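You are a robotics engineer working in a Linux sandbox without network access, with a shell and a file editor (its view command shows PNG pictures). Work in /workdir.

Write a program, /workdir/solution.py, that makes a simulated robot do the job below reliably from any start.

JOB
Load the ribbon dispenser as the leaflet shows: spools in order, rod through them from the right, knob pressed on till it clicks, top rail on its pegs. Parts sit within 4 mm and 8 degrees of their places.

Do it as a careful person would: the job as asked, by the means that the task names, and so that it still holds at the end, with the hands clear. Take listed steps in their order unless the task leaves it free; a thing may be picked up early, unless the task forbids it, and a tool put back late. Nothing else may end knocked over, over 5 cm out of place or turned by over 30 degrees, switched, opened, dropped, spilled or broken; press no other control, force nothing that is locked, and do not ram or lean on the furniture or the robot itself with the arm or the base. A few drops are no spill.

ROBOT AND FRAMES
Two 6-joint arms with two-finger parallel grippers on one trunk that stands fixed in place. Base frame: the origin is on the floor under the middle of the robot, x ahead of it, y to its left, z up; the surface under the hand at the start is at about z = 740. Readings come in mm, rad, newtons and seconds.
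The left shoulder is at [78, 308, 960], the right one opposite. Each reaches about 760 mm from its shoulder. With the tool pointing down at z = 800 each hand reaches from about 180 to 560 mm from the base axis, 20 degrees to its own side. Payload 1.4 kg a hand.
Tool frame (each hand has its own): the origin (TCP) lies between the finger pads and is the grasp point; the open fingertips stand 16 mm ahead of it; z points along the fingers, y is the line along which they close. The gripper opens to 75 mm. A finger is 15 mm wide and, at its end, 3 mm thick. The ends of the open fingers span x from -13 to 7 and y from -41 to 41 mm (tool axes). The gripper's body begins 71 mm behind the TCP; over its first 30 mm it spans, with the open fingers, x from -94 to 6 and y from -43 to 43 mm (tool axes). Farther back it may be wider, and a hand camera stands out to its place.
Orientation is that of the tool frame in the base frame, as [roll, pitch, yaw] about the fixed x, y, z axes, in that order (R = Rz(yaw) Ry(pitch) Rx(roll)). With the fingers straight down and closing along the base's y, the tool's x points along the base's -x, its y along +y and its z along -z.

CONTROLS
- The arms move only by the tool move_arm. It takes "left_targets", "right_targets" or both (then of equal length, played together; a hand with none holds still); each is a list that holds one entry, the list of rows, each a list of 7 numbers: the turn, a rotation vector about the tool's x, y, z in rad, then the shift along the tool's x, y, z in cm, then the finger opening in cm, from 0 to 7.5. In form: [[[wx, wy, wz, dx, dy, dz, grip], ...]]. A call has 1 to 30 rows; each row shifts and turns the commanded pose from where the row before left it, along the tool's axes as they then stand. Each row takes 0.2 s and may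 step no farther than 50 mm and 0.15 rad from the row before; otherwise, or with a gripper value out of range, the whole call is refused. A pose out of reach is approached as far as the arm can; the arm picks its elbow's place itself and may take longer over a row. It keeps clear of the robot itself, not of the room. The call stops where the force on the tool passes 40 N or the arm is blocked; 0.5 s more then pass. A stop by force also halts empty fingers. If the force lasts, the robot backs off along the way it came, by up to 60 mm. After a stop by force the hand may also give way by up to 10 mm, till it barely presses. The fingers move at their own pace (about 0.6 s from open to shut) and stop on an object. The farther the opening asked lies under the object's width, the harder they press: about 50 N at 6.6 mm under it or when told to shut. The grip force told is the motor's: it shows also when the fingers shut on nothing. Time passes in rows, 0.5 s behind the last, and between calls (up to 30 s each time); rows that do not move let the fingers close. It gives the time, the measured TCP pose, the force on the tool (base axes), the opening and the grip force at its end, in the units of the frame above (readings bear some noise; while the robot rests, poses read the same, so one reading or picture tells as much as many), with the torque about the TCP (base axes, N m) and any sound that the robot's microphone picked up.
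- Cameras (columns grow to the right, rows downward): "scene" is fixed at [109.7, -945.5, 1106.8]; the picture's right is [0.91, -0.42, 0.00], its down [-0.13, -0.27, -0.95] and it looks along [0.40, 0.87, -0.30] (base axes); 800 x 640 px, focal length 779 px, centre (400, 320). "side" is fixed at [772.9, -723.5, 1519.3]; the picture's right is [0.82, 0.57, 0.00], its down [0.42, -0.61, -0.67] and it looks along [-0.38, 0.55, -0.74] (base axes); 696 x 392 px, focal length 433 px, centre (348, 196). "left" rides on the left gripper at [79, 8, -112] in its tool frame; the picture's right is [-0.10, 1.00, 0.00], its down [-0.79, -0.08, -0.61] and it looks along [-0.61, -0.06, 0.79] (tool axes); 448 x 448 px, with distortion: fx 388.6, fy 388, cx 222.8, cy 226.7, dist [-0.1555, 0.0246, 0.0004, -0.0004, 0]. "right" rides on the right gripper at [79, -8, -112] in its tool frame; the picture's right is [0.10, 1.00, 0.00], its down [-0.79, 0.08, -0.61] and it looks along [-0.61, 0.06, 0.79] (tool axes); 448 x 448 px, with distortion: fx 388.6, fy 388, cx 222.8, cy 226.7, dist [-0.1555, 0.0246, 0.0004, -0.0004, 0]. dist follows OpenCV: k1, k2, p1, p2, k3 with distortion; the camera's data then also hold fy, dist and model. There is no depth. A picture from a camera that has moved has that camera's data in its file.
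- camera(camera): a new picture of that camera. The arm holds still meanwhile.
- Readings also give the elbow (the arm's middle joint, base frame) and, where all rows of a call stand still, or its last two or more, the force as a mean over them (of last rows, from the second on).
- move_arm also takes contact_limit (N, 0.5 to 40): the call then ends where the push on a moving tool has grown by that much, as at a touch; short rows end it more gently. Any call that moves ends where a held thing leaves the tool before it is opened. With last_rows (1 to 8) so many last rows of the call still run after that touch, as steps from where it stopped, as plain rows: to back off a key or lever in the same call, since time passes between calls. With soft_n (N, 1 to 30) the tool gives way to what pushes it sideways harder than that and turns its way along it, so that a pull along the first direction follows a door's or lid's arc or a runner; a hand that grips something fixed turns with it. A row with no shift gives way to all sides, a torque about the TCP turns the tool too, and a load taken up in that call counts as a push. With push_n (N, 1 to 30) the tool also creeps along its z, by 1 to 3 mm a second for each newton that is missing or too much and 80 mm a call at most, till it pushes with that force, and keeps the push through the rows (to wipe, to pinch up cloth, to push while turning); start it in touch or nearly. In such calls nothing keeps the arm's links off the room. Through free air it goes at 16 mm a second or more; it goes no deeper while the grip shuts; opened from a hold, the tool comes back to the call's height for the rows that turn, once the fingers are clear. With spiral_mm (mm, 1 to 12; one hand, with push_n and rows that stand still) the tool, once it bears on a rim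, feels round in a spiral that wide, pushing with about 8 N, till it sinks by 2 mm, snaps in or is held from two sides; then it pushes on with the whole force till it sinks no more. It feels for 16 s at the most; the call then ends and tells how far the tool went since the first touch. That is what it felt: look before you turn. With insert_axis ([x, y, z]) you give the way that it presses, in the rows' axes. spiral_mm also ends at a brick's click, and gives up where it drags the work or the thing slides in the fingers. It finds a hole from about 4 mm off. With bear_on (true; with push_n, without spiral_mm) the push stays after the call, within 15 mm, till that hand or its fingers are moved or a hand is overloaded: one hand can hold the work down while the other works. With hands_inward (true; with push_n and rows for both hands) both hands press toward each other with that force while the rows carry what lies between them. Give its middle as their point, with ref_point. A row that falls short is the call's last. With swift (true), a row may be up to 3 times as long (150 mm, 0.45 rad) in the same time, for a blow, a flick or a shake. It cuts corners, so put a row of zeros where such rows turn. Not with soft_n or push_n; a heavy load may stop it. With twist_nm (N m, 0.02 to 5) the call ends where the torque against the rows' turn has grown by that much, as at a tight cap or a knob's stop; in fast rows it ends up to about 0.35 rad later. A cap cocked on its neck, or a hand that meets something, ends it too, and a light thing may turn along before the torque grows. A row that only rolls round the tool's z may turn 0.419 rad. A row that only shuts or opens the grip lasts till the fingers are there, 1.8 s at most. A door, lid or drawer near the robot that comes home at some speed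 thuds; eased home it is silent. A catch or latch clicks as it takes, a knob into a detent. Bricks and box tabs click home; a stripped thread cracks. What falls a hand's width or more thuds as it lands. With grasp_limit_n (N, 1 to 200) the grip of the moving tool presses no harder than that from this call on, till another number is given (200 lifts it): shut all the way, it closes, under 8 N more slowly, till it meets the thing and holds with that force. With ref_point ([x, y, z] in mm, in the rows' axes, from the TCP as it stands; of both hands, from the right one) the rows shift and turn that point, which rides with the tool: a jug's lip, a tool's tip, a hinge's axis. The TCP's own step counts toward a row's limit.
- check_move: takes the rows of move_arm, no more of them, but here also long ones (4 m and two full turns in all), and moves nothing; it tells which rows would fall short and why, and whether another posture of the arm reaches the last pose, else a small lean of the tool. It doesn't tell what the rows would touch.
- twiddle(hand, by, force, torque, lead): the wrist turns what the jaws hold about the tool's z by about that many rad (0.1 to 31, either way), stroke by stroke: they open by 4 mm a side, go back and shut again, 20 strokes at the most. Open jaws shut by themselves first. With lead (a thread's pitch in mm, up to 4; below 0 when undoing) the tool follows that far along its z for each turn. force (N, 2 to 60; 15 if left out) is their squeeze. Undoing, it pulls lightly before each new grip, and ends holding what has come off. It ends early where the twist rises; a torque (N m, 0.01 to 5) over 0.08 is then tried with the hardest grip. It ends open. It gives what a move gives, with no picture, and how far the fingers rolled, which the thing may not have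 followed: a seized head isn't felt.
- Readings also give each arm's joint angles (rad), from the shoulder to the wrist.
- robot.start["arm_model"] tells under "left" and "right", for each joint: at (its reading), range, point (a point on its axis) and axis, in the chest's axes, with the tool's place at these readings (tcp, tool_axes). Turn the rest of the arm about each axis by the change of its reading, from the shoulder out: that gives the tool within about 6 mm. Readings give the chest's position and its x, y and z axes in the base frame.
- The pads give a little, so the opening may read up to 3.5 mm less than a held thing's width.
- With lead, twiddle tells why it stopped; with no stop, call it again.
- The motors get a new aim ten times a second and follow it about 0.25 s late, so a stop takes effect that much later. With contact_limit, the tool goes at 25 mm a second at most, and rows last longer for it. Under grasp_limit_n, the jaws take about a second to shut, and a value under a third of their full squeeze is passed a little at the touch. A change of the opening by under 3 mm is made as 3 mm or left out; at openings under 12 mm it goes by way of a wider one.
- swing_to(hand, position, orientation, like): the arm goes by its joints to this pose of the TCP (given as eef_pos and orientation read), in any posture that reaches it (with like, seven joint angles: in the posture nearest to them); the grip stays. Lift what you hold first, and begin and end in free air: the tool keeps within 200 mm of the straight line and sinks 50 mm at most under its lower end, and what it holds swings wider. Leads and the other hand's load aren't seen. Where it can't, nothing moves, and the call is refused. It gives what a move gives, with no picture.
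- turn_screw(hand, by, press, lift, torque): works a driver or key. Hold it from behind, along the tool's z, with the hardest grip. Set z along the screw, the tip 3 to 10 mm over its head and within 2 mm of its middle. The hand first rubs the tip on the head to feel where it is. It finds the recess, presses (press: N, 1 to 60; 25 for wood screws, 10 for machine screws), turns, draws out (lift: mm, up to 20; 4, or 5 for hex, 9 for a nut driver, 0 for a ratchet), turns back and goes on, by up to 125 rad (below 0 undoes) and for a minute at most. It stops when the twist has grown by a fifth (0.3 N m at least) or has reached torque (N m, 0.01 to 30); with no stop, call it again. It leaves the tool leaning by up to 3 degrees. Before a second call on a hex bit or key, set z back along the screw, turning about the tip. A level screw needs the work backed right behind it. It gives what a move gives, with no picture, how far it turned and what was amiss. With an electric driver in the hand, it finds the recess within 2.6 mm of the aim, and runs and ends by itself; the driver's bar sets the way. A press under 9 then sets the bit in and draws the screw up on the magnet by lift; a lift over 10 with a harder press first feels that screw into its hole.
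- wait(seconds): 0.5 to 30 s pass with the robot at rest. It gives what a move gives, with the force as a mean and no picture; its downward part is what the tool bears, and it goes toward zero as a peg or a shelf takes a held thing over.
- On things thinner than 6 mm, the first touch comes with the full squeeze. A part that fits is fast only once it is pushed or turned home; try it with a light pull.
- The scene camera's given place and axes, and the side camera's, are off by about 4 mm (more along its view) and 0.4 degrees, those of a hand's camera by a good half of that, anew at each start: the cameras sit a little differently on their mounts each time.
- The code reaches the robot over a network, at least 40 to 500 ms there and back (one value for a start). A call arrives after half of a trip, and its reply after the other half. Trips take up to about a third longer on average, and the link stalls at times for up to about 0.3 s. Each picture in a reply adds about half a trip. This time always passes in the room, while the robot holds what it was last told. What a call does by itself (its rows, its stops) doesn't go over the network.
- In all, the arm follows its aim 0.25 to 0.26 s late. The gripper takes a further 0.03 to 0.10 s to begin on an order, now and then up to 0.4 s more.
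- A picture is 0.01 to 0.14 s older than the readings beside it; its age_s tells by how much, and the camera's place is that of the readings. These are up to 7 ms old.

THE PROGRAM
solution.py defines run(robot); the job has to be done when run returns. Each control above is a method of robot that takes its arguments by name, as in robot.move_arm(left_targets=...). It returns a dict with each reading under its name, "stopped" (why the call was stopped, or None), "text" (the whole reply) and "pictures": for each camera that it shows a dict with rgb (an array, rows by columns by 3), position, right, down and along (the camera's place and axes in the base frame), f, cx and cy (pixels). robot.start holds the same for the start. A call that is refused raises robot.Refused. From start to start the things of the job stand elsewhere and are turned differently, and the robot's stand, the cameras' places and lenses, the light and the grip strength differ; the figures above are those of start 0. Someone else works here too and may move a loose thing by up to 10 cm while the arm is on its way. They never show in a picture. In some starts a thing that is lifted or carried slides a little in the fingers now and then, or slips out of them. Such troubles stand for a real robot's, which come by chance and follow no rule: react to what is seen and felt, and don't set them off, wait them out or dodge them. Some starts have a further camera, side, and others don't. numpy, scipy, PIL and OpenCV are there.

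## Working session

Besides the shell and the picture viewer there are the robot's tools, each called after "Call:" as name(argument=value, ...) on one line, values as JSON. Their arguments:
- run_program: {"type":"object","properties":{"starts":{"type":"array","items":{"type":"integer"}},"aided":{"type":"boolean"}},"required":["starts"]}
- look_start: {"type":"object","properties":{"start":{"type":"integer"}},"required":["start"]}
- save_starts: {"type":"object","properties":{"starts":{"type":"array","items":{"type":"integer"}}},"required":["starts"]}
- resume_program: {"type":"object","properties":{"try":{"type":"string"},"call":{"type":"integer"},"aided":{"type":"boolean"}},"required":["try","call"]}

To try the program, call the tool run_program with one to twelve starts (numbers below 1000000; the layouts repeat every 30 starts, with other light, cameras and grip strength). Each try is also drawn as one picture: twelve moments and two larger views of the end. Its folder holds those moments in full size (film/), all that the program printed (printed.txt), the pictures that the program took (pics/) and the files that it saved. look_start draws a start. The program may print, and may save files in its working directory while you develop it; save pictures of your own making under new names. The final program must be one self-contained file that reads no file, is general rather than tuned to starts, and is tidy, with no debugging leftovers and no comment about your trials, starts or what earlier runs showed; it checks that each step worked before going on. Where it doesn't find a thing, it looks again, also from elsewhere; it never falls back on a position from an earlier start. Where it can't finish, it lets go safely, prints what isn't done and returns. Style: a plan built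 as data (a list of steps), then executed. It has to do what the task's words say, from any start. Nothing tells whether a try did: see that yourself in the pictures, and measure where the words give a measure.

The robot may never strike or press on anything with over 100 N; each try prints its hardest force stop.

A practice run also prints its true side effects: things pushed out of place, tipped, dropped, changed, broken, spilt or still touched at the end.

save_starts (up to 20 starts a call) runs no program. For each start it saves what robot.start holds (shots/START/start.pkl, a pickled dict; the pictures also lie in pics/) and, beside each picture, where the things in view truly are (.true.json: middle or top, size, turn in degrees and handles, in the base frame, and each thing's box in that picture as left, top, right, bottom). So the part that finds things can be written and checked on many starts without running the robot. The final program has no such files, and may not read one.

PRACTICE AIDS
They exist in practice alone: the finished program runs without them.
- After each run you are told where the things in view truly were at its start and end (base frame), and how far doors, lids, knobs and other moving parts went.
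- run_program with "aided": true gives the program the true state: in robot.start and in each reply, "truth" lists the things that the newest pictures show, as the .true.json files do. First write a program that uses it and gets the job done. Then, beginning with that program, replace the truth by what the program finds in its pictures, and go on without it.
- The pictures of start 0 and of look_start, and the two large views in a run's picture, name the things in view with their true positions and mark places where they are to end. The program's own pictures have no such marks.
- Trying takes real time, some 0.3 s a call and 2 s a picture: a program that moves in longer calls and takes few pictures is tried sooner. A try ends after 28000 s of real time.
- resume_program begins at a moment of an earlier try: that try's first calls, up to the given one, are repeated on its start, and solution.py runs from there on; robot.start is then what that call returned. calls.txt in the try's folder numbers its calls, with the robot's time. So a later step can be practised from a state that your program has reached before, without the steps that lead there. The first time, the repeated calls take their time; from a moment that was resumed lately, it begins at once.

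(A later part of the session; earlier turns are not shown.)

View /workdir/tmp/a.png

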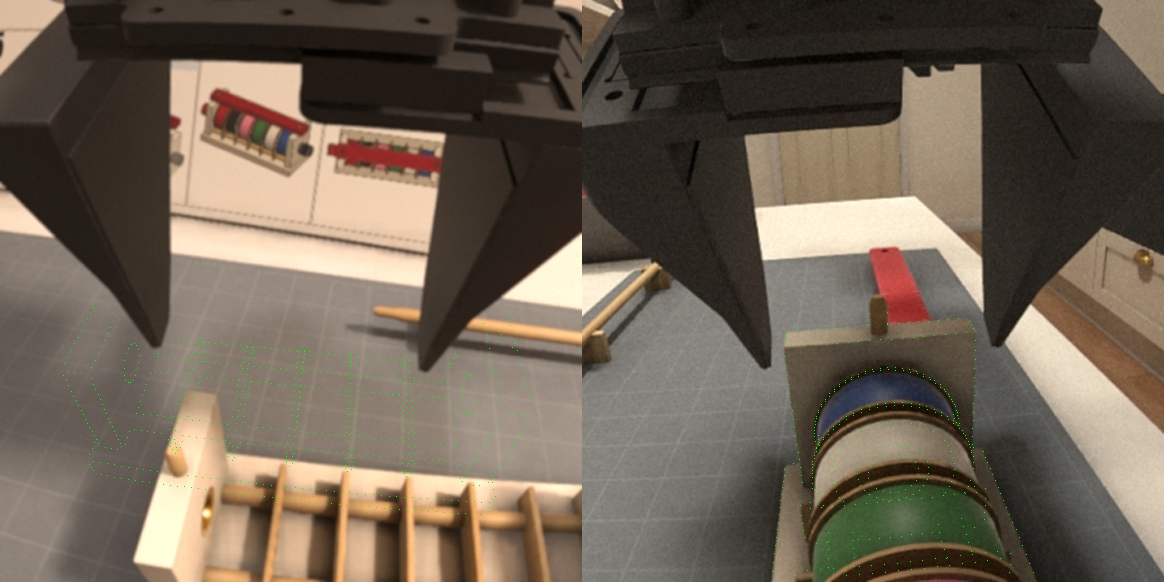

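```bash
cd /workdir; cat src/a_geometry.py; cat tools/build.sh
```

```text
"""Loads the ribbon dispenser: six spools, the rod, the knob and the top rail.

All planning is done in the frame of the project board (origin in the middle of its top, x away from the
robot, y to the left, z up; mm and rad).  The grid printed on the board tells the true pose of a hand in
every picture, and the parts are measured by fitting models of them to the same pictures.
"""
from contextlib import suppress
from dataclasses import dataclass, field, replace
from functools import cached_property

import cv2
import numpy as np
from scipy.spatial import cKDTree
from scipy.spatial.transform import Rotation

X, Y, Z = np.eye(3)
DEG = np.pi / 180


class Trouble(Exception):
    """A step did not work out; the text tells what was seen or felt."""


class FellShort(Trouble):
    """A hand came only near its aim, which is beyond its reach or too close to the robot itself."""


# ---------------------------------------------------------------------------------------------- poses

def turn(rotvec):
    return cv2.Rodrigues(np.asarray(rotvec, float))[0]


def rotvec(R):
    return Rotation.from_matrix(R).as_rotvec()


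def pose(p=(0, 0, 0), R=None):
    T = np.eye(4)
    T[:3, 3] = p
    if R is not None:
        T[:3, :3] = R
    return T


def flat_pose(x, y, z, yaw=0.0, pitch=0.0):
    """A pose whose x axis is level; pitch raises its y axis."""
    return pose((x, y, z), turn(Z * yaw) @ turn(X * pitch))


def inverse(T):
    return pose(-T[:3, :3].T @ T[:3, 3], T[:3, :3].T)


def apply(T, points):
    return np.asarray(points, float) @ T[:3, :3].T + T[:3, 3]


def nudged(T, step):
    """T shifted by step[:3] and turned about its own origin by step[3:], both in the outer axes."""
    return pose(T[:3, 3] + step[:3], turn(step[3:]) @ T[:3, :3])


def shifted(T, shift):
    return pose(T[:3, 3] + shift, T[:3, :3])


def carried(lever):
    """The matrix that turns a small step of a body into that of its point at the end of the lever."""
    return np.block([[np.eye(3), np.cross(lever, np.eye(3))], [np.zeros((3, 3)), np.eye(3)]])


def gap(A, B):
    """The step that nudges A into B."""
    return np.r_[B[:3, 3] - A[:3, 3], rotvec(B[:3, :3] @ A[:3, :3].T)]


def distance(A, B, lever=0.0):
    """How far B is from A; a turn counts as the way that it moves the end of the lever."""
    return norm(gap(A, B) * (1, 1, 1, lever, lever, lever))


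def yaw_of(T):
    return np.arctan2(-T[0, 1], T[1, 1])


def pitch_of(axis):
    return np.arcsin(np.clip(axis[2], -1, 1))


def wrapped(angle, period=2 * np.pi):
    return (angle + period / 2) % period - period / 2


def norm(v):
    return float(np.linalg.norm(v))


def unit(v):
    return v / np.maximum(np.linalg.norm(v, axis=-1, keepdims=True), 1e-12)


# --------------------------------------------------------------------------------------------- shapes

@dataclass
class Box:
    low: tuple
    high: tuple
    colour: str = None
    drawn: bool = True

    def edges(self, eye, spacing):
        low, high = np.array(self.low, float), np.array(self.high, float)
        for k in range(3):
            i, j = (k + 1) % 3, (k + 2) % 3
            along = spread(low[k] + 1.5, high[k] - 1.5, spacing)
            for a in (low[i], high[i]):
                for b in (low[j], high[j]):
                    points = np.zeros((len(along), 3))
                    points[:, k], points[:, i], points[:, j] = along, a, b
                    yield points, np.tile(np.eye(3)[k], (len(along), 1))

    def blocks(self, points, eye):
        way = eye - points
        way = np.where(np.abs(way) < 1e-9, 1e-9, way)
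        a, b = (np.array(self.low) + 0.15 - points) / way, (np.array(self.high) - 0.15 - points) / way
        return np.minimum(np.maximum(a, b).min(1), 1) > np.maximum(np.minimum(a, b).max(1), 0)

    def surface(self, spacing):
        for k in range(3):
            i, j = (k + 1) % 3, (k + 2) % 3
            a, b = np.meshgrid(*(spread(self.low[m], self.high[m], spacing) for m in (i, j)))
            for level, side in ((self.low[k], -1), (self.high[k], 1)):
                points = np.zeros((a.size, 3))
                points[:, i], points[:, j], points[:, k] = a.ravel(), b.ravel(), level
                yield points, np.tile(side * np.eye(3)[k], (a.size, 1))


@dataclass
class Round:
    """A cylinder, or with end_radius a cone, along one of the axes; without length, a circle on a face."""
    centre: tuple
    axis: int
    length: float
    radius: float
    colour: str = None
    end_radius: float = None
    rims: tuple = (-1, 1)
    drawn: bool = True

    def ring(self, angles):
        out = np.zeros((len(angles), 3))
        out[:, (self.axis + 1) % 3], out[:, (self.axis + 2) % 3] = np.cos(angles), np.sin(angles)
        return out

    def radius_at(self, along):
        if self.end_radius is None:
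            return self.radius + 0 * along
        return self.radius + (self.end_radius - self.radius) * (along / self.length + 0.5)

    def edges(self, eye, spacing):
        axis, centre = np.eye(3)[self.axis], np.array(self.centre, float)
        for side in self.rims if self.length else (0,):
            along = side * self.length / 2
            radius = self.radius_at(along)
            out = self.ring(spread(0, 2 * np.pi, min(spacing / radius, 0.4)))
            yield centre + along * axis + radius * out, np.cross(axis, out)
        a, b = np.roll(eye - centre, -self.axis)[1:]
        if self.length > 4 and np.hypot(a, b) > self.radius + 1:
            along = spread(1 - self.length / 2, self.length / 2 - 1, spacing)[:, None]
            half = np.arccos(self.radius / np.hypot(a, b))
            for out in self.ring(np.arctan2(b, a) + np.array([half, -half])):
                yield centre + along * axis + self.radius_at(along) * out, np.tile(axis, (len(along), 1))

    def blocks(self, points, eye):
        if not self.length:
            return np.zeros(len(points), bool)
        start, way = (np.roll(v, -self.axis, 1) for v in (points - self.centre, eye - points))
        half = self.length / 2 - 0.15
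        ends = (np.array([-half, half]) - start[:, :1]) / np.where(np.abs(way[:, :1]) < 1e-9, 1e-9, way[:, :1])
        first, last = np.maximum(ends.min(1), 0), np.minimum(ends.max(1), 1)
        nearest = -(start[:, 1:] * way[:, 1:]).sum(1) / np.maximum((way[:, 1:] ** 2).sum(1), 1e-9)
        at = start + np.clip(nearest, first, last)[:, None] * way
        return (first < last) & (np.hypot(at[:, 1], at[:, 2]) < self.radius_at(at[:, 0]) - 0.15)

    def surface(self, spacing):
        axis, out = np.eye(3)[self.axis], self.ring(spread(0, 2 * np.pi, min(spacing / self.radius, 0.9)))
        for along in spread(-self.length / 2, self.length / 2, spacing):
            normals = out if self.length else np.tile(axis * np.sign(self.centre[self.axis]), (len(out), 1))
            yield self.centre + along * axis + self.radius_at(along) * out, normals


def spread(low, high, spacing):
    """The middles of equal stretches, about spacing long, between low and high."""
    count = max(1, round((high - low) / spacing))
    return low + (np.arange(count) + 0.5) * (high - low) / count


def points_on(things):
    """Points on the things, given as (shapes, pose) pairs."""
    return np.vstack([apply(T, points) for shapes, T in things for shape in shapes for points, _ in shape.surface(8)])


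def hidden(points, eye, things):
    """Which points the things, as (shapes, pose) pairs, hide from the eye."""
    out = np.zeros(len(points), bool)
    for shapes, T in things:
        local, local_eye = apply(inverse(T), points), apply(inverse(T), eye)
        for shape in shapes:
            out |= shape.blocks(local, local_eye)
    return out
#!/bin/bash
# usage: build.sh [extra files]  -> /workdir/solution.py and /workdir/tools/lib.py
cd /workdir; cat src/[a-e]_*.py > tools/lib.py; cat tools/lib.py "$@" > solution.py; python3 -m py_compile solution.py
```

```bash
cd /workdir; sed -n 1,300p src/b_vision.py
```

```text
# ------------------------------------------------------------------------------ the parts and the hand

BOARD_HALF = np.array([160.0, 380.0])
BOARD_TOP = 746.0
GRID = 25.4
CELLS = GRID * np.mgrid[-2:3, -2:3, 0:1].reshape(3, -1).T

AXIS_HEIGHT = 40.6
PLATE_INSIDE, PLATE_OUTSIDE, PLATE_TOP = 79.5, 91.5, 74.0
PEG_PLACE = 85.5
SLOT_PITCH = 27.0
SPOOL_RADIUS = 25.0
ROD_TIP, ROD_MIDDLE, KNOB_ON_ROD = 110.0, -2.5, 108.0
RAIL_HEIGHT = 78.5

# How far a guess may be off along and about x, y and z: for a part that rests in a known way, for one that
# lies anyhow, and for one that sits in the dispenser.
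LEVEL = [8, 8, 0.3, 0.005, 0.005, 0.15]
ASKEW = [8, 8, 3, 0.08, 0.08, 0.15]
SEATED = [1, 3, 0.3, 0.005, 0.005, 0.01]
ALL_CHANNELS = np.eye(3, dtype=np.float32)
REDNESS = np.float32([[1.0], [-0.5], [-0.5]])


@dataclass(eq=False)
class Model:
    """A part, with its long axis along y.

    rests lists the heights of its middle and the pitches (degrees) with which it may lie, first in its holder
    and then on the bare board; perches those on top of the dispenser.  Its edges are sought in the given mix
    of colour channels.
    """
    name: str
    shapes: list
    colour: str
    spacing: float
    rests: tuple = ((0, 0),)
    perches: tuple = ()
    holder: tuple = ()
    channels: np.ndarray = field(default_factory=lambda: ALL_CHANNELS)
    turn_step: float = 12 * DEG
    turn_span: float = np.pi
    rolls: bool = False
    two_way: bool = False

    def stances(self, height, pitch):
        span = 0.1 if pitch == 90 else 2 * np.pi if pitch else self.turn_span
        return [flat_pose(0, 0, height, yaw, pitch * DEG) for yaw in np.arange(0, span - 0.01, self.turn_step)]

    @cached_property
    def surface(self):
        """Points on the coloured shapes, their normals and their colours."""
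        patches = [(points, normals, [shape.colour] * len(points)) for shape in self.shapes if shape.colour
                   for points, normals in shape.surface(2 * self.spacing)]
        return [np.concatenate(part) for part in zip(*patches)]


def blocks(x, y, half_x, half_y, top):
    """A holder: two blocks on the board, one at x, y and one opposite."""
    return [Box((k * x - half_x, k * y - half_y, 0), (k * x + half_x, k * y + half_y, top)) for k in (-1, 1)]


def spool_model(colour):
    shapes = [Round((0, 0, 0), 1, 19.2, 23.5, colour, rims=())]
    for side in (-1, 1):
        shapes += [Round((0, side * 10.35, 0), 1, 1.4, SPOOL_RADIUS, "wood"),
                   Round((0, side * 11.06, 0), 1, 0, 22, "wood", drawn=False),
                   Round((0, side * 11.06, 0), 1, 0, 15, colour, drawn=False),
                   *(Round((0, side * 11.06, 0), 1, 0, radius) for radius in (7.8, 11, 19))]
    return Model(f"{colour} spool", shapes, colour, 3.5, ((27.6, 0), (25, 0), (11, 90), (16.5, 77)),
                 ((AXIS_HEIGHT, 0), (54, 0), (52, 35), (41, 90)), blocks(17.5, 0, 1.5, 12, 9),
                 turn_step=30 * DEG, rolls=True, two_way=True)


def dispenser_model():
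    shapes = [Box((-40, -95, 0), (40, 95, 13.6), "cream")]
    shapes += [Box((-29.8, k * SLOT_PITCH - 1.35, 13.6), (29.8, k * SLOT_PITCH + 1.35, 29.6), "wood")
               for k in range(-2, 3)]
    for side in (-1, 1):
        near, far = sorted((side * PLATE_INSIDE, side * PLATE_OUTSIDE))
        shapes += [Box((-31.9, near, 13.6), (31.9, far, 73.8), "cream"),
                   Round((0, side * PEG_PLACE, 79), 2, 10, 3, rims=()),
                   Round((0, near, AXIS_HEIGHT), 1, 0, 9.5), Round((0, far, AXIS_HEIGHT), 1, 0, 9.5),
                   Round((side * 18, 0, 18), 1, 2 * PLATE_INSIDE, 4, "wood", rims=())]
    return Model("dispenser", shapes, "cream", 5.0)


DISPENSER = dispenser_model()
ROD = Model("rod", [Round((0, -99, 0), 1, 18, 10.7, "black"), Round((0, 3, 0), 1, 186, 4, "wood", rims=()),
                    Round((0, 104, 0), 1, 8, 2.8, "wood", rims=()), Round((0, 109.6, 0), 1, 0, 1.7),
                    Round((0, -110, 0), 1, 0, 8.5)], "wood", 3.0, ((20, 0), (7.5, -2)), ((39, 1), (30, 7)),
            blocks(0, 70, 10.5, 3, 23), turn_step=6 * DEG, turn_span=2 * np.pi, rolls=True)
KNOB = Model("knob", [Round((0, 0, 0), 1, 16, 11, "red"), Round((0, -9, 0), 1, 2, 9, end_radius=11, rims=(-1,)),
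                      Round((0, 9, 0), 1, 2, 11, end_radius=9, rims=(1,)),
                      *(Round((0, y, 0), 1, 0, 6.5, "red", drawn=False) for y in (-10, 10))], "red", 2.0,
             ((17, 0), (11, 0), (10, 90)), ((AXIS_HEIGHT, 0),), blocks(9, 0, 1.5, 7, 9), turn_step=30 * DEG, rolls=True)
RAIL = Model("rail", [Box((-14, -98, -4.5), (14, 98, 4.5), "red"), Round((0, -PEG_PLACE, 4.5), 2, 0, 3.5),
                      Round((0, PEG_PLACE, 4.5), 2, 0, 3.5)], "red", 3.0, ((11.4, 0), (4.5, 0)),
             ((RAIL_HEIGHT, 0), (89, 0), (70, 0)), blocks(0, 60, 11, 3, 7), REDNESS, two_way=True)

# A finger's outline as its hand's camera sees it, from the wedge round the tip to the back of the finger:
# tool x, distance outward from the gripping face, tool z.
FINGER = np.array([(-60, 2.6, -41), (-41.0, 1.75, -24.1), (-26.8, 0.8, -8.7), (-19.4, 0.3, -1.2),
                   (-12.7, 0.2, 7.0), (-5.2, 0.25, 15.5), (5.5, 0.2, 15.9), (6.3, 2.8, 14.9), (6.3, 5.3, 2.2),
                   (6.3, 8.5, -14.0), (6.3, 10.3, -19.0), (6.3, 15.1, -30.6), (6.3, 21.8, -45.8),
                   (6.3, 27, -57), (6.3, 27, -75), (-40, 3, -70)])


def finger(side, opening):
    return FINGER * (1, side, 1) + side * opening / 2 * Y


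def hand_points(opening):
    """Points on the outside of a hand, in its tool frame: the fingers, the gripper's body and the camera."""
    shares = spread(0, 1, 0.25)[:, None, None]
    fingers = [(outline[:-1] + shares * np.diff(outline, axis=0)).reshape(-1, 3)
               for outline in (finger(-1, opening), finger(1, opening))]
    body = np.mgrid[-94:7:20, -43:44:21.5, -71:-70].reshape(3, -1).T
    camera = [(x, y, z) for x, z in ((62, -125), (96, -99), (110, -117)) for y in range(-30, 31, 15)]
    return np.vstack([*fingers, body, camera])


@dataclass
class FingerEnds:
    opening: float
    drawn: bool = True
    colour: str = None

    def edges(self, eye, spacing):
        for side in (-1, 1):
            corners = finger(side, self.opening)[1:13]
            for a, b in zip(corners, corners[1:]):
                share = spread(0, 1, spacing / norm(b - a))[:, None]
                yield a + share * (b - a), np.tile(unit(b - a), (len(share), 1))

    def blocks(self, points, eye):
        return np.zeros(len(points), bool)


# ------------------------------------------------------------------------------------------- pictures

# log(R/G) and log(B/G) against the board's grey, their spreads, and the range of log brightness.
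COLOURS = {
    "cream": (0.09, -0.13, 0.06, 0.07, -0.9, 9), "wood": (0.22, -0.32, 0.08, 0.11, -1.2, 9),
    "red": (1.2, 0.06, 0.4, 0.2, -9, 9), "pink": (0.43, 0.08, 0.13, 0.1, -0.45, 9),
    "green": (-0.32, -0.46, 0.18, 0.18, -9, 9), "blue": (-0.23, 0.42, 0.15, 0.18, -9, 9),
    "yellow": (0.24, -1.15, 0.15, 0.35, -9, 9), "white": (0.06, -0.07, 0.07, 0.08, 0.1, 9),
    "black": (0.09, -0.05, 0.09, 0.1, -9, -0.3),
}


class View:
    """A picture with its camera.  T is the camera's pose, first as told and then in the board's frame."""

    def __init__(self, picture):
        self.rgb = np.asarray(picture["rgb"], np.float32)
        self.size = np.array(self.rgb.shape[1::-1])
        self.focal = np.array([picture["f"], picture.get("fy", picture["f"])], float)
        self.centre = np.array([picture["cx"], picture["cy"]]) - 0.5
        self.dist = np.array(picture.get("dist", np.zeros(5)), float)
        axes = np.array([picture["right"], picture["down"], picture["along"]]).T
        self.T = pose(picture["position"], turn(rotvec(axes)))
        self.clear = np.ones(self.rgb.shape[:2], bool)
        self.grey = np.log([140.0, 140.0, 140.0])
        self.maps = {}

    @property
    def eye(self):
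        return self.T[:3, 3]

    def pixels(self, local):
        x, y = (local[..., k] / np.maximum(local[..., 2], 1) for k in (0, 1))
        k1, k2, p1, p2, k3 = self.dist
        r = np.minimum(x * x + y * y, 1.5)
        radial = 1 + r * (k1 + r * (k2 + r * k3))
        return np.stack([x * radial + 2 * p1 * x * y + p2 * (r + 2 * x * x),
                         y * radial + p1 * (r + 2 * y * y) + 2 * p2 * x * y], -1) * self.focal + self.centre

    def project(self, points):
        """The pixels of points, and which of them lie in the picture and clear of the camera's own hand."""
        local = (points - self.eye) @ self.T[:3, :3]
        uv = self.pixels(local)
        inside = (local[..., 2] > 30) & (uv > 4).all(-1) & (uv < self.size - 5).all(-1)
        return uv, inside & self.pick(self.clear, uv)

    def pick(self, image, uv):
        at = np.clip(uv + 0.5, 0, self.size - 1).astype(int)
        return image[at[..., 1], at[..., 0]]

    def rays(self, uv):
        K = np.array([[self.focal[0], 0, self.centre[0]], [0, self.focal[1], self.centre[1]], [0, 0, 1]])
        flat = cv2.undistortPointsIter(np.asarray(uv, float).reshape(-1, 1, 2), K, self.dist, None, None,
                                       (cv2.TERM_CRITERIA_COUNT, 12, 0))[:, 0]
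        return np.c_[flat, np.ones(len(flat))]

    def mask_hand(self, mount, opening):
        """Marks the pixels that the camera's own hand covers."""
        covered = np.zeros(self.clear.shape, np.uint8)
        body = np.array([(x, y, z) for x, z in ((-8, -52), (20, -100)) for y in np.linspace(-70, 70, 8)])
        body[8:] = body[:7:-1]
        for outline in (finger(-1, opening), finger(1, opening), body):
            cv2.fillPoly(covered, [np.round(self.pixels(apply(inverse(mount), outline))).astype(np.int32)], 1)
        self.clear = cv2.dilate(covered, np.ones((9, 9))) == 0

    def mask_balls(self, centres, radius):
        """Marks the pixels that balls round the centres cover."""
        covered, local = np.zeros(self.clear.shape, np.uint8), apply(inverse(self.T), centres)
        for (u, v), depth in zip(self.pixels(local), local[:, 2]):
            if depth > radius:
                cv2.circle(covered, (int(u), int(v)), int(self.focal[0] * radius / depth), 1, -1)
        self.clear = covered == 0

    def balance(self):
        """Takes the board's colour as the reference for all others."""
        spots = np.mgrid[-150:151:8, -370:371:8, 0:1].reshape(3, -1).T
        uv, ok = self.project(spots)
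        if ok.sum() > 30:
            logs = np.log(self.pick(cv2.blur(self.rgb, (3, 3)), uv[ok]) + 10)
            tint = logs - logs.mean(1, keepdims=True)
            bluest = tint[:, 2] - tint[:, 0] >= np.percentile(tint[:, 2] - tint[:, 0], 50)
            self.grey = np.median(tint[bluest], 0) + np.percentile(logs[bluest].mean(1), 60)
            self.maps = {}

    def likeness(self, colour):
        """How much each pixel looks like the named colour, from 0 to 1."""
        if colour not in self.maps:
            logs = np.log(cv2.GaussianBlur(self.rgb, (0, 0), 0.8) + 10) - self.grey
            a, b, spread_a, spread_b, darkest, brightest = COLOURS[colour]
            level = logs.mean(2)
            far = (((logs[..., 0] - logs[..., 1] - a) / spread_a) ** 2
                   + ((logs[..., 2] - logs[..., 1] - b) / spread_b) ** 2
                   + ((level - np.clip(level, darkest, brightest)) / 0.12) ** 2)
            self.maps[colour] = (1 / (1 + (far / 2.5) ** 3)).astype(np.float32)
        return self.maps[colour]


# ------------------------------------------------------------------- a camera's pose from the board's grid

def grid_marks(view):
    """Points on thin, faintly bright lines, and the lines' directions there."""
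    level = np.log(view.rgb.mean(2) + 20)
    angles = np.arange(12) * np.pi / 12
    rows, columns = np.mgrid[-10:11, -10:11]
    ridge, offset = [], []
    for c, s in zip(np.cos(angles), np.sin(angles)):
        kernel = np.exp(-(columns * c + rows * s) ** 2 / 1.6 - (rows * c - columns * s) ** 2 / 32)
        smooth = cv2.filter2D(level, -1, kernel / kernel.sum(), borderType=cv2.BORDER_REPLICATE)
        a, b, near_a, near_b = (cv2.warpAffine(smooth, np.float32([[1, 0, -d * c], [0, 1, -d * s]]),
                                               level.shape[::-1], borderMode=cv2.BORDER_REPLICATE)
                                for d in (3, -3, 1, -1))
        ridge.append(smooth - (a + b) / 2 - np.abs(a - b) / 2)
        offset.append((near_a - near_b) / 2 / np.maximum(2 * smooth - near_a - near_b, 1e-6))
    ridge = np.array(ridge)
    best = ridge.argmax(0)
    offset = np.take_along_axis(np.array(offset), best[None], 0)[0]
    soft = cv2.GaussianBlur(view.rgb, (0, 0), 1.5)
    plain = cv2.morphologyEx(np.log(soft.mean(2) + 20), cv2.MORPH_GRADIENT, np.ones((7, 7))) < 0.22
    grain = cv2.blur(np.abs(cv2.GaussianBlur(level, (0, 0), 0.8) - cv2.GaussianBlur(level, (0, 0), 2)), (21, 21))
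    ok = ((ridge.max(0) > np.clip(1.6 * grain, 0.012, 0.024)) & (np.abs(offset) < 0.6) & plain & view.clear
          & (np.ptp(soft, axis=2) < 0.25 * (soft.max(2) + 10)))
    ok[:5] = ok[-5:] = ok[:, :5] = ok[:, -5:] = False
    _, labels, stats, _ = cv2.connectedComponentsWithStats(ok.astype(np.uint8))
    v, u = np.nonzero(ok & (stats[:, 2:4].max(1) >= 9)[labels])
    best = best[v, u]
    before, top, after = (ridge[(best + k) % 12, v, u] for k in (-1, 0, 1))
    angle = angles[best] + np.pi / 24 * (after - before) / np.maximum(2 * top - before - after, 1e-6)
    across = np.c_[np.cos(angles[best]), np.sin(angles[best])]
    return np.c_[u, v] + offset[v, u, None] * across, np.c_[-np.sin(angle), np.cos(angle)]


def level_with_grid(T, planes):
    """Turns the camera till the planes through its marks hold the grid's two directions."""
    for scale in (0.15, 0.1, 0.07, 0.05, 0.04, 0.03, 0.03):
        normals = planes @ T[:3, :3].T
        family = np.abs(normals[:, :2]).argmin(1)
        error = normals[np.arange(len(normals)), family]
        J, weight = np.cross(normals, np.eye(3)[family]), 1 / (1 + (error / scale) ** 2) ** 2
        step = -np.linalg.solve(J.T @ (J * weight[:, None]) + 0.3 * np.eye(3), J.T @ (weight * error))
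        T = nudged(T, np.r_[0, 0, 0, step])
    return T


def phase_with_grid(T, rays, family):
    """Sets the camera's height and shift so that the marks fall on grid lines."""
    heights, trials = T[2, 3] + np.arange(-25, 25, 1.5), []
    for lean in np.mgrid[0:1, 0:1, 0:1, -1:2, -1:2, 0:1].reshape(6, -1).T * 0.01:
        leaned = nudged(T, lean)
        way = rays @ leaned[:3, :3].T
        slope = way[np.arange(len(way)), family] / -way[:, 2]
        waves = np.array([np.exp(2j * np.pi / GRID * heights[:, None] * slope[family == k]).sum(1) for k in (0, 1)])
        best = np.abs(waves).sum(0).argmax()
        shift = wrapped(-np.angle(waves[:, best]) / (2 * np.pi) * GRID - T[:2, 3], GRID)
        trials.append((np.abs(waves[:, best]).sum(), shifted(leaned, np.r_[shift, heights[best] - T[2, 3]])))
    return max(trials, key=lambda trial: trial[0])[1]


def snap_to_grid(view, T, rays, family, prior, information):
    """Least squares of the marks against the grid; gives the pose, its information and the marks that agree."""
```

```bash
cd /workdir; sed -n 300,570p src/b_vision.py
```

```text
    """Least squares of the marks against the grid; gives the pose, its information and the marks that agree."""
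    index = np.arange(len(rays))
    for scale in (4, 3, 2, 1.5, 1, 0.7, 0.7, 0.7):
        way = rays @ T[:3, :3].T
        reach = -T[2, 3] / way[:, 2]
        normal = np.eye(3)[family]
        normal[:, 2] = -way[index, family] / way[:, 2]
        pixel = view.focal[0] / reach / np.linalg.norm(normal, axis=1)
        error = wrapped(T[family, 3] + way[index, family] * reach, GRID) * pixel
        J = np.c_[normal, np.cross(way * reach[:, None], normal)] * pixel[:, None]
        weight = 0.5 / (1 + (error / scale) ** 2) ** 2
        H = J.T @ (J * weight[:, None]) + information
        T = nudged(T, np.linalg.solve(H, information @ gap(T, prior) - J.T @ (weight * error)))
    return T, H, np.abs(error) < 1


def outline_points(inset):
    """Points round the board, inset from its edge, and the axis that each one's edge lies across."""
    points, across = [], []
    for axis in (0, 1):
        for side in (-1, 1):
            along = spread(25 - BOARD_HALF[1 - axis], BOARD_HALF[1 - axis] - 25, 8)[:, None]
            points.append(side * (BOARD_HALF[axis] - inset) * np.eye(3)[axis] + along * np.eye(3)[1 - axis])
            across += [axis] * len(along)
    return np.vstack(points), np.array(across)


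def outline_votes(view, shifts):
    """For each shift of the board and each point of its outline: 1 where the picture shows dark board inside and
    light table outside, -0.5 where it shows the same on both sides."""
    level = cv2.GaussianBlur(view.rgb.mean(2), (0, 0), 1)
    (inner, inner_ok), (outer, outer_ok) = (view.project(outline_points(inset)[0] + shifts[:, None])
                                            for inset in (5, -9))
    inner, outer = view.pick(level, inner), view.pick(level, outer)
    return (inner_ok & outer_ok & (inner > 45)) * ((outer > 1.3 * inner) - 0.5 * (np.abs(outer - inner) < 0.1 * inner))


def pose_from_grid(view, covariance):
    """Corrects view.T by the grid.  Gives the covariance left, or None where too little of the grid shows."""
    prior, information = view.T, np.linalg.inv(covariance)
    uv, direction = grid_marks(view)
    if len(uv) < 120:
        return None
    rays = view.rays(uv)
    planes = unit(np.cross(rays, view.rays(uv + direction)))
    fits = []
    for afresh in (False, True):
        T = level_with_grid(prior, planes) if afresh else prior
        normals, way = np.abs(planes @ T[:3, :3].T), rays @ T[:3, :3].T
        spots = T[:2, 3] - way[:, :2] * T[2, 3] / np.minimum(way[:, 2:], -0.1)
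        usable = (normals[:, :2].min(1) < 0.15) & (way[:, 2] < -0.25) & (np.abs(spots) < BOARD_HALF + 20).all(1)
        family = normals[usable, :2].argmax(1)
        if usable.sum() < 100:
            continue
        if afresh:
            T = phase_with_grid(T, rays[usable], family)
        T, H, agree = snap_to_grid(view, T, rays[usable], family, T, 0.05 * information)
        if agree.mean() > 0.55 and min(agree[family == k].sum() for k in (0, 1)) > 25:
            fits.append((agree.sum(), T, H, rays[usable], family))
        if agree.mean() > 0.85 and fits:
            break
    if not fits:
        return None
    _, view.T, H, rays, family = max(fits, key=lambda fit: fit[0])
    misses = gap(prior, view.T) + np.c_[CELLS, 0 * CELLS]
    doubt = np.einsum("ij,jk,ik->i", misses, np.linalg.inv(covariance + np.linalg.inv(H)), misses)
    cell = CELLS[(doubt - outline_votes(view, -CELLS).sum(1) / 2).argmin()]
    T, H, agree = snap_to_grid(view, shifted(view.T, cell), rays, family, prior, information)
    view.T = T if agree.mean() > 0.5 else prior
    return np.linalg.inv(H) if agree.mean() > 0.5 else None


def find_board(view):
    """The board's pose in the base frame from a fixed camera's picture, or None."""
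    told, trials = view.T, []
    shifts = np.mgrid[250:620:6, -350:250:6, 0:1].reshape(3, -1).T
    across = outline_points(0)[1]
    for yaw in np.arange(-12, 13, 1.5) * DEG:
        frame = flat_pose(0, 0, BOARD_TOP, yaw)
        view.T = inverse(frame) @ told
        votes = outline_votes(view, shifts) > 0
        score = np.sqrt(votes[:, across == 0].sum(1)) + np.sqrt(votes[:, across == 1].sum(1))
        trials.append((score.max(), frame @ pose(shifts[score >= score.max() - 0.05].mean(0))))
    view.T = told
    score, board = max(trials, key=lambda trial: trial[0])
    return board if score > 9 else None


# ---------------------------------------------------------------------------------- finding and measuring

def thinned(points, count):
    return points[np.linspace(0, len(points) - 1, min(count, len(points))).astype(int)]


def colour_samples(model, eye):
    """Points that should show each of the model's colours to this eye, and points beside the model."""
    points, normals, colours = model.surface
    facing, alone = (unit(eye - points) * normals).sum(1), [(model.shapes, np.eye(4))]
    front = thinned(np.nonzero(facing > 0.3)[0], 260)
    beside = thinned((points + 6 * normals)[np.abs(facing) < 0.5], 160)
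    shown = ~hidden(np.vstack([points[front], beside + 300 * unit(beside - eye)]), eye, alone)
    front, beside = front[shown[:len(front)]], beside[shown[len(front):]]
    groups = {None: beside, **{colour: points[front[colours[front] == colour]] for colour in set(colours[front])}}
    return {colour: thinned(part, 45) for colour, part in groups.items() if len(part)}


def colour_scores(model, views, R, centres, others=(), in_sight=0.6):
    """How well the model, turned by R and put at each of the centres, matches the colours in the views.

    It counts against a place where less than the share in_sight of a colour can be seen.
    """
    sums, counts = {}, {}
    probes = thinned(centres, 20)[:, None] + thinned(model.surface[0], 30) @ R.T
    for view in views:
        if not view.project(probes)[1].any():
            continue
        for colour, points in colour_samples(model, (view.eye - centres.mean(0)) @ R).items():
            spots = (centres[:, None] + points @ R.T).astype(np.float32)
            uv, ok = view.project(spots)
            ok &= ~hidden(spots[0], view.eye, others)
            sums[colour] = sums.get(colour, 0) + (view.pick(view.likeness(colour or model.colour), uv) * ok).mean(1)
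            counts[colour] = counts.get(colour, 0) + ok.mean(1)
    shares = {colour: (sums[colour] + 0.01) / np.maximum(counts[colour] + 0.02, in_sight) for colour in sums}
    beside = shares.pop(None, 0)
    if not shares:
        return np.zeros(len(centres))
    return np.prod(list(shares.values()), axis=0) ** (1 / len(shares)) * (1 - 0.8 * beside)


def search(model, views, stances, middle, half, step, others=()):
    """The free places within half of middle where the model, in one of the stances, best matches the colours."""
    spots = np.array([(middle[0] + x, middle[1] + y, 0) for x in spread(-half[0], half[0], step)
                      for y in spread(-half[1], half[1], step)])
    if stances[0][2, 3] < 29:
        spots = spots[~hidden(spots + Z, 1e5 * Z, others)]
    hits, seen = np.zeros(len(spots)), np.zeros(len(spots))
    for view in views:
        uv, ok = view.project(spots + stances[0][2, 3] * Z)
        hits += ok * view.pick(cv2.dilate(view.likeness(model.colour), np.ones((21, 21))), uv)
        seen += ok
    spots = spots[hits >= 0.4 * np.maximum(seen, 0.1 * (len(spots) > 200))]
    tiles = np.floor((spots[:, :2] - middle[:2] + 60) / 120) @ (1, 100)
    trials = []
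    for tile in np.unique(tiles):
        for stance in stances:
            centres = spots[tiles == tile] + stance[2, 3] * Z
            scores = colour_scores(model, views, stance[:3, :3], centres)
            trials += [(scores[k], pose(centres[k], stance[:3, :3])) for k in np.argsort(-scores)[:12]]
    peaks = []
    for _, T in sorted(trials, key=lambda trial: -trial[0]):
        if len(peaks) < 6 and all(norm(gap(T, peak) * (1, 1, 1, 40, 40, 40)) > 2.2 * step for peak in peaks):
            peaks.append(T)
    return peaks


def edge_offsets(view, image, uv, normals, reach):
    """How far along each normal the picture's nearest clear edge lies, and whether there is one."""
    steps = np.arange(-reach - 2, reach + 2.01, 0.5)
    profile = 0
    for aside in (-1.5, -0.5, 0.5, 1.5):
        at = ((uv + aside * normals[:, ::-1] * (1, -1))[:, None] + steps[:, None] * normals[:, None]).astype("f4")
        profile = profile + np.atleast_3d(cv2.remap(image, at[..., 0], at[..., 1], cv2.INTER_LINEAR)) / 4
    slope = np.linalg.norm(profile[:, 4:-2] - profile[:, 2:-4], axis=2)
    rise = np.linalg.norm(profile[:, 7:-1] - profile[:, 1:-7], axis=2)
    before, top, after = slope[:, :-2], slope[:, 1:-1], slope[:, 2:]
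    merit = ((top >= after) & (top > before) & ((top > 8) | (rise > 12))) * np.minimum(top, 40)
    merit = merit * np.exp(-1.5 * (steps[4:-4] / reach) ** 2)
    best = (np.arange(len(uv)), merit.argmax(1))
    fraction = (after - before)[best] / 4 / np.maximum((2 * top - before - after)[best], 1e-3)
    return steps[4:-4][best[1]] + fraction, merit[best] > 0


@dataclass
class Fit:
    """A model's pose in some views: support is the share of its edge points that the pictures show, and merit
    that share times the match of the colours.  A fit that lies where the part was expected needs less proof."""
    T: np.ndarray
    support: float
    points: int
    merit: float = 0.0
    as_expected: bool = False

    @property
    def sure(self):
        support = self.support + 0.1 * self.as_expected
        return self.points >= 20 and support >= 0.54 and self.merit >= max(0.03, (0.7 - support) / 0.6)

    @property
    def clear(self):
        return self.merit >= 0.35 and self.support >= 0.72 and self.points >= 50


def fit_edges(model, views, guess, freedom, axes=np.eye(3), others=(), reach=8):
    """Moves the model from the guess till its edges lie on those in the views.

    freedom tells how far the guess may be off along and about the given axes; others may hide the model.
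    """
    basis = np.kron(np.eye(2), axes)
    information = basis @ np.diag(1 / np.square(freedom)) @ basis.T
    images = [view.rgb @ model.channels for view in views]
    T, error, count = guess, np.zeros(0), 0
    for span in [r for r in (16, 12, 8, 6, 4, 3, 2, 2) if r <= reach]:
        rows, offsets, count = [], [], 0
        for view, image in zip(views, images):
            eye = apply(inverse(T), view.eye)
            points, tangents = (np.vstack(part) for part in zip(
                *(edge for shape in model.shapes if shape.drawn for edge in shape.edges(eye, model.spacing))))
            points, tangents = apply(T, points), tangents @ T[:3, :3].T
            uv, ok = view.project(points)
            ok &= ~hidden(points, view.eye, [(model.shapes, T), *others])
            if ok.any():
                points, uv = points[ok], uv[ok]
                normals = unit(view.project(points + 0.1 * tangents[ok])[0] - uv)[:, ::-1] * (1, -1)
                pull = np.stack([((view.project(points + 0.1 * e)[0] - uv) * normals).sum(1) for e in np.eye(3)], 1)
                offset, found = edge_offsets(view, image, uv, normals, span)
                rows.append(10 * np.c_[pull, np.cross(points - T[:3, 3], pull)][found])
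                offsets.append(offset[found])
                count += ok.sum()
        if not rows:
            return Fit(guess, 0.0, 0)
        J, offset, step = np.vstack(rows), np.concatenate(offsets), np.zeros(6)
        for scale in np.array([1.0, 0.6, 0.4, 0.3, 0.3]) * span:
            weight = 0.5 / (1 + ((offset - J @ step) / scale) ** 2) ** 2
            step = np.linalg.solve(J.T @ (J * weight[:, None]) + information,
                                   J.T @ (weight * offset) + information @ gap(T, guess))
        T, error = nudged(T, step), offset - J @ step
    return Fit(T, float((np.abs(error) < 1).sum() / max(count, 1)), int(count))


def measure(model, views, guess, freedom, others=(), in_sight=0.0, **options):
    """Fits the model near the guess and rates the fit by the colours too."""
    fit = fit_edges(model, views, guess, freedom, others=others, **options)
    fit.merit = fit.support * colour_scores(model, views, fit.T[:3, :3], fit.T[None, :3, 3], others, in_sight)[0]
    return fit


def find(model, views, rests, middle, half, others=()):
    """The best fit of the model in one of the rests within half of middle; a clear fit ends the search."""
    fits, step = [Fit(np.eye(4), 0.0, 0)], 2 * model.spacing
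    for rest in rests:
        stances = model.stances(*rest)
        peaks = search(model, views, stances, middle, half, step, others)
        guesses = [shifted(stance, peak[:3, 3] * (1, 1, 0))
                   for peak in peaks[:1] for stance in stances if len(stances) <= 6]
        for peak in peaks:
            finer = [nudged(peak, np.r_[0, 0, 0, Z * k * model.turn_step / 4]) for k in range(-2, 3)]
            guesses += search(model, views, finer, peak[:3, 3], (step, step), step / 3)[:1]
        freedom = LEVEL if rest == model.rests[0] else ASKEW
        fits += [measure(model, views, guess, freedom, others, 0.6) for guess in guesses]
        if any(fit.clear for fit in fits):
            break
    return max(fits, key=lambda fit: fit.merit)


def camera_mount(view, told, opening):
    """Where a hand's camera truly sits in its tool frame, from the outline of the fingers; or None."""
    placed, clear = view.T, view.clear
    view.T, view.clear = told, np.ones_like(clear)
    model = Model("fingers", [FingerEnds(opening)], "black", 1.0)
    fits = [fit_edges(model, [view], pose(shift), [4, 4, 4, 0.003, 0.003, 0.003], reach=12)
            for shift in np.vstack([np.zeros(3), 4 * np.eye(3), -4 * np.eye(3)])]
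    view.T, view.clear = placed, clear
    best = max(fits, key=lambda fit: fit.support)
    return inverse(best.T) @ told if best.support > 0.6 else None
```

```bash
cd /workdir/runs; for d in 02[678]_start* 031_start*; do s=$(grep -h "SAY" $d/log.txt | cut -d' ' -f3- | sed 's/stopped in row [0-9]* //; s/; the commanded.*//' | cut -c1-85 | head -3 | tr '\n' '|'); f=$(awk '/STEP 2/{p=1} p&&/FIND/&&$NF>0.3{print $3,$4,$5,$6,$7}' $d/log.txt | head -3 | tr '\n' '|'); [ -n "$s$f" ] && echo "$d: $s  ## $f"; done
```

```text
026_start36: turn the dispenser to face the robot: the dispenser doesn't get to face the robot|load the red spool: the dispenser has moved by 79 mm|push the rod through: the rod doesn't show in the hand|  ## dispenser [-52. -12.5 -0.1] yaw|dispenser [-26.2 -43.1 -0.2] yaw|dispenser [-27.8 -47.4 -0.1] yaw|
026_start37: check the whole: the rod doesn't sit in its place|  ## dispenser [-63.6 56.2 0. ]|dispenser [-75.1 55.9 -0. ]|pink spool [ 95.1 166.5|
026_start38: load the pink spool: the pink spool isn't where it was seen|check the whole: the red spool doesn't sit in its place|check the whole: the red spool doesn't sit in its place|  ## dispenser [-67.7 -1.5 -0.1] yaw|dispenser [-99.8 -18.6 -0.1] yaw|pink spool [ 95.1 167.1|
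026_start39: load the white spool: the white spool doesn't sit in its place|put the rail on its pegs: (right hand): the held thing left the tool|  ## dispenser [-23.7 71.3 -0. ]|pink spool [ 95. 166.6|white spool [-25. 29.7 39.3]|
026_start40: centre the rod: the rod doesn't show in the hand|check the whole: the pink spool doesn't sit in its place|check the whole: the pink spool doesn't sit in its place|  ## dispenser [-26.1 -32.1 -0.2] yaw|
026_start41: centre the rod: the rod doesn't show in the hand|check the whole: the white spool doesn't sit in its place|check the whole: the white spool doesn't sit in its place|  ## dispenser [ 62. -57.4 -0.2]|dispenser [-26. -31.7 -0.2] yaw|pink spool [ 95. 166.4|
026_start42: turn the dispenser to face the robot: the dispenser isn't where it was seen|check the whole: the green spool doesn't sit in its place|check the whole: the green spool doesn't sit in its place|  ## dispenser [-76.8 -15.9 -0.1] yaw|green spool [ 95.1 336.|pink spool [ 95.1 166.4|
026_start43: load the red spool: the left hand can't reach far enough|load the red spool: the left hand can't reach far enough|load the red spool: the left hand can't reach far enough|  ## dispenser [-84.3 58.8 -0.1] yaw|
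027_start44:   ## pink spool [ 95. 166.6|
027_start45: load the pink spool: the pink spool isn't where it was seen|load the pink spool: the pink spool isn't where it was seen|load the pink spool: the pink spool isn't where it was seen|  ## pink spool [ 95. 166.4|
027_start46: load the pink spool: the pink spool isn't where it was seen|load the pink spool: the pink spool isn't where it was seen|load the pink spool: the pink spool isn't where it was seen|  ## pink spool [ 95.2 167.1|pink spool [ 95. 166.4|pink spool [ 95.3 167.2|
027_start47: turn the dispenser to face the robot: the dispenser doesn't get to face the robot|  ## pink spool [ 95.1 167.|pink spool [ 95. 166.5|
027_start48:   ## pink spool [ 95. 166.3|
027_start49: put the rail on its pegs: (right hand): the held thing left the tool|  ## pink spool [ 95. 166.6|
027_start50:   ## pink spool [ 94.9 166.6|
027_start53: find the parts: right hand out of reach, approached as far as the arm can: row 8 (row|find the parts: right hand out of reach, approached as far as the arm can: row 2 (row|Not done: find the parts; turn the dispenser to face the robot; load the red spool; l|  ## 
028_start54: check the whole: the rail doesn't sit in its place|  ## 
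028_start56: load the red spool: (left hand): the held thing left the tool|  ## 
028_start57:   ## dispenser [ 29.7 -53.1 -0.|
028_start59: push the rod through: the rod doesn't go through|  ## 
028_start60: turn the dispenser to face the robot: (right hand): the held thing left the tool|check the whole: the rail doesn't sit in its place|  ## 
028_start61: turn the dispenser to face the robot: (right hand): the held thing left the tool|  ## 
028_start83: press the knob on: left hand out of reach, approached as far as the arm can: row 13 (|press the knob on: left hand out of reach, approached as far as the arm can: row 9 (r|press the knob on: left hand out of reach, approached as far as the arm can: row 9 (r|  ## 
031_start113: lay the knob ready: the knob doesn't show between the fingers|lay the knob ready: the knob doesn't show between the fingers|lay the knob ready: left hand out of reach, approached as far as the arm can: row 2 (|  ## 
031_start143: lay the knob ready: left hand out of reach, approached as far as the arm can: row 2 (|lay the knob ready: the knob doesn't show between the fingers|lay the knob ready: the knob doesn't show between the fingers|  ## 
031_start173: turn the dispenser to face the robot: the dispenser isn't where it was seen|lay the knob ready: left hand out of reach, approached as far as the arm can: row 2 (|lay the knob ready: the knob doesn't show between the fingers|  ## dispenser [ -26. -153.7 -0.1]|
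031_start67: load the blue spool: the blue spool doesn't sit in its place|press the knob on: (left hand): the held thing left the tool|  ## knob [-28.8 187.9 10.9] yaw|
031_start68:   ## dispenser [ 67.8 -34.4 -0.|
031_start69: load the green spool: the left hand can't reach far enough|load the white spool: (left hand): the force on the tool passed its limit at 40 N (th|  ## 
031_start70: turn the dispenser to face the robot: (right hand): the held thing left the tool|load the pink spool: (left hand): the held thing left the tool|  ## dispenser [-21.6 -21.2 -0.1] yaw|pink spool [121.5 104.6 11.1]|
```

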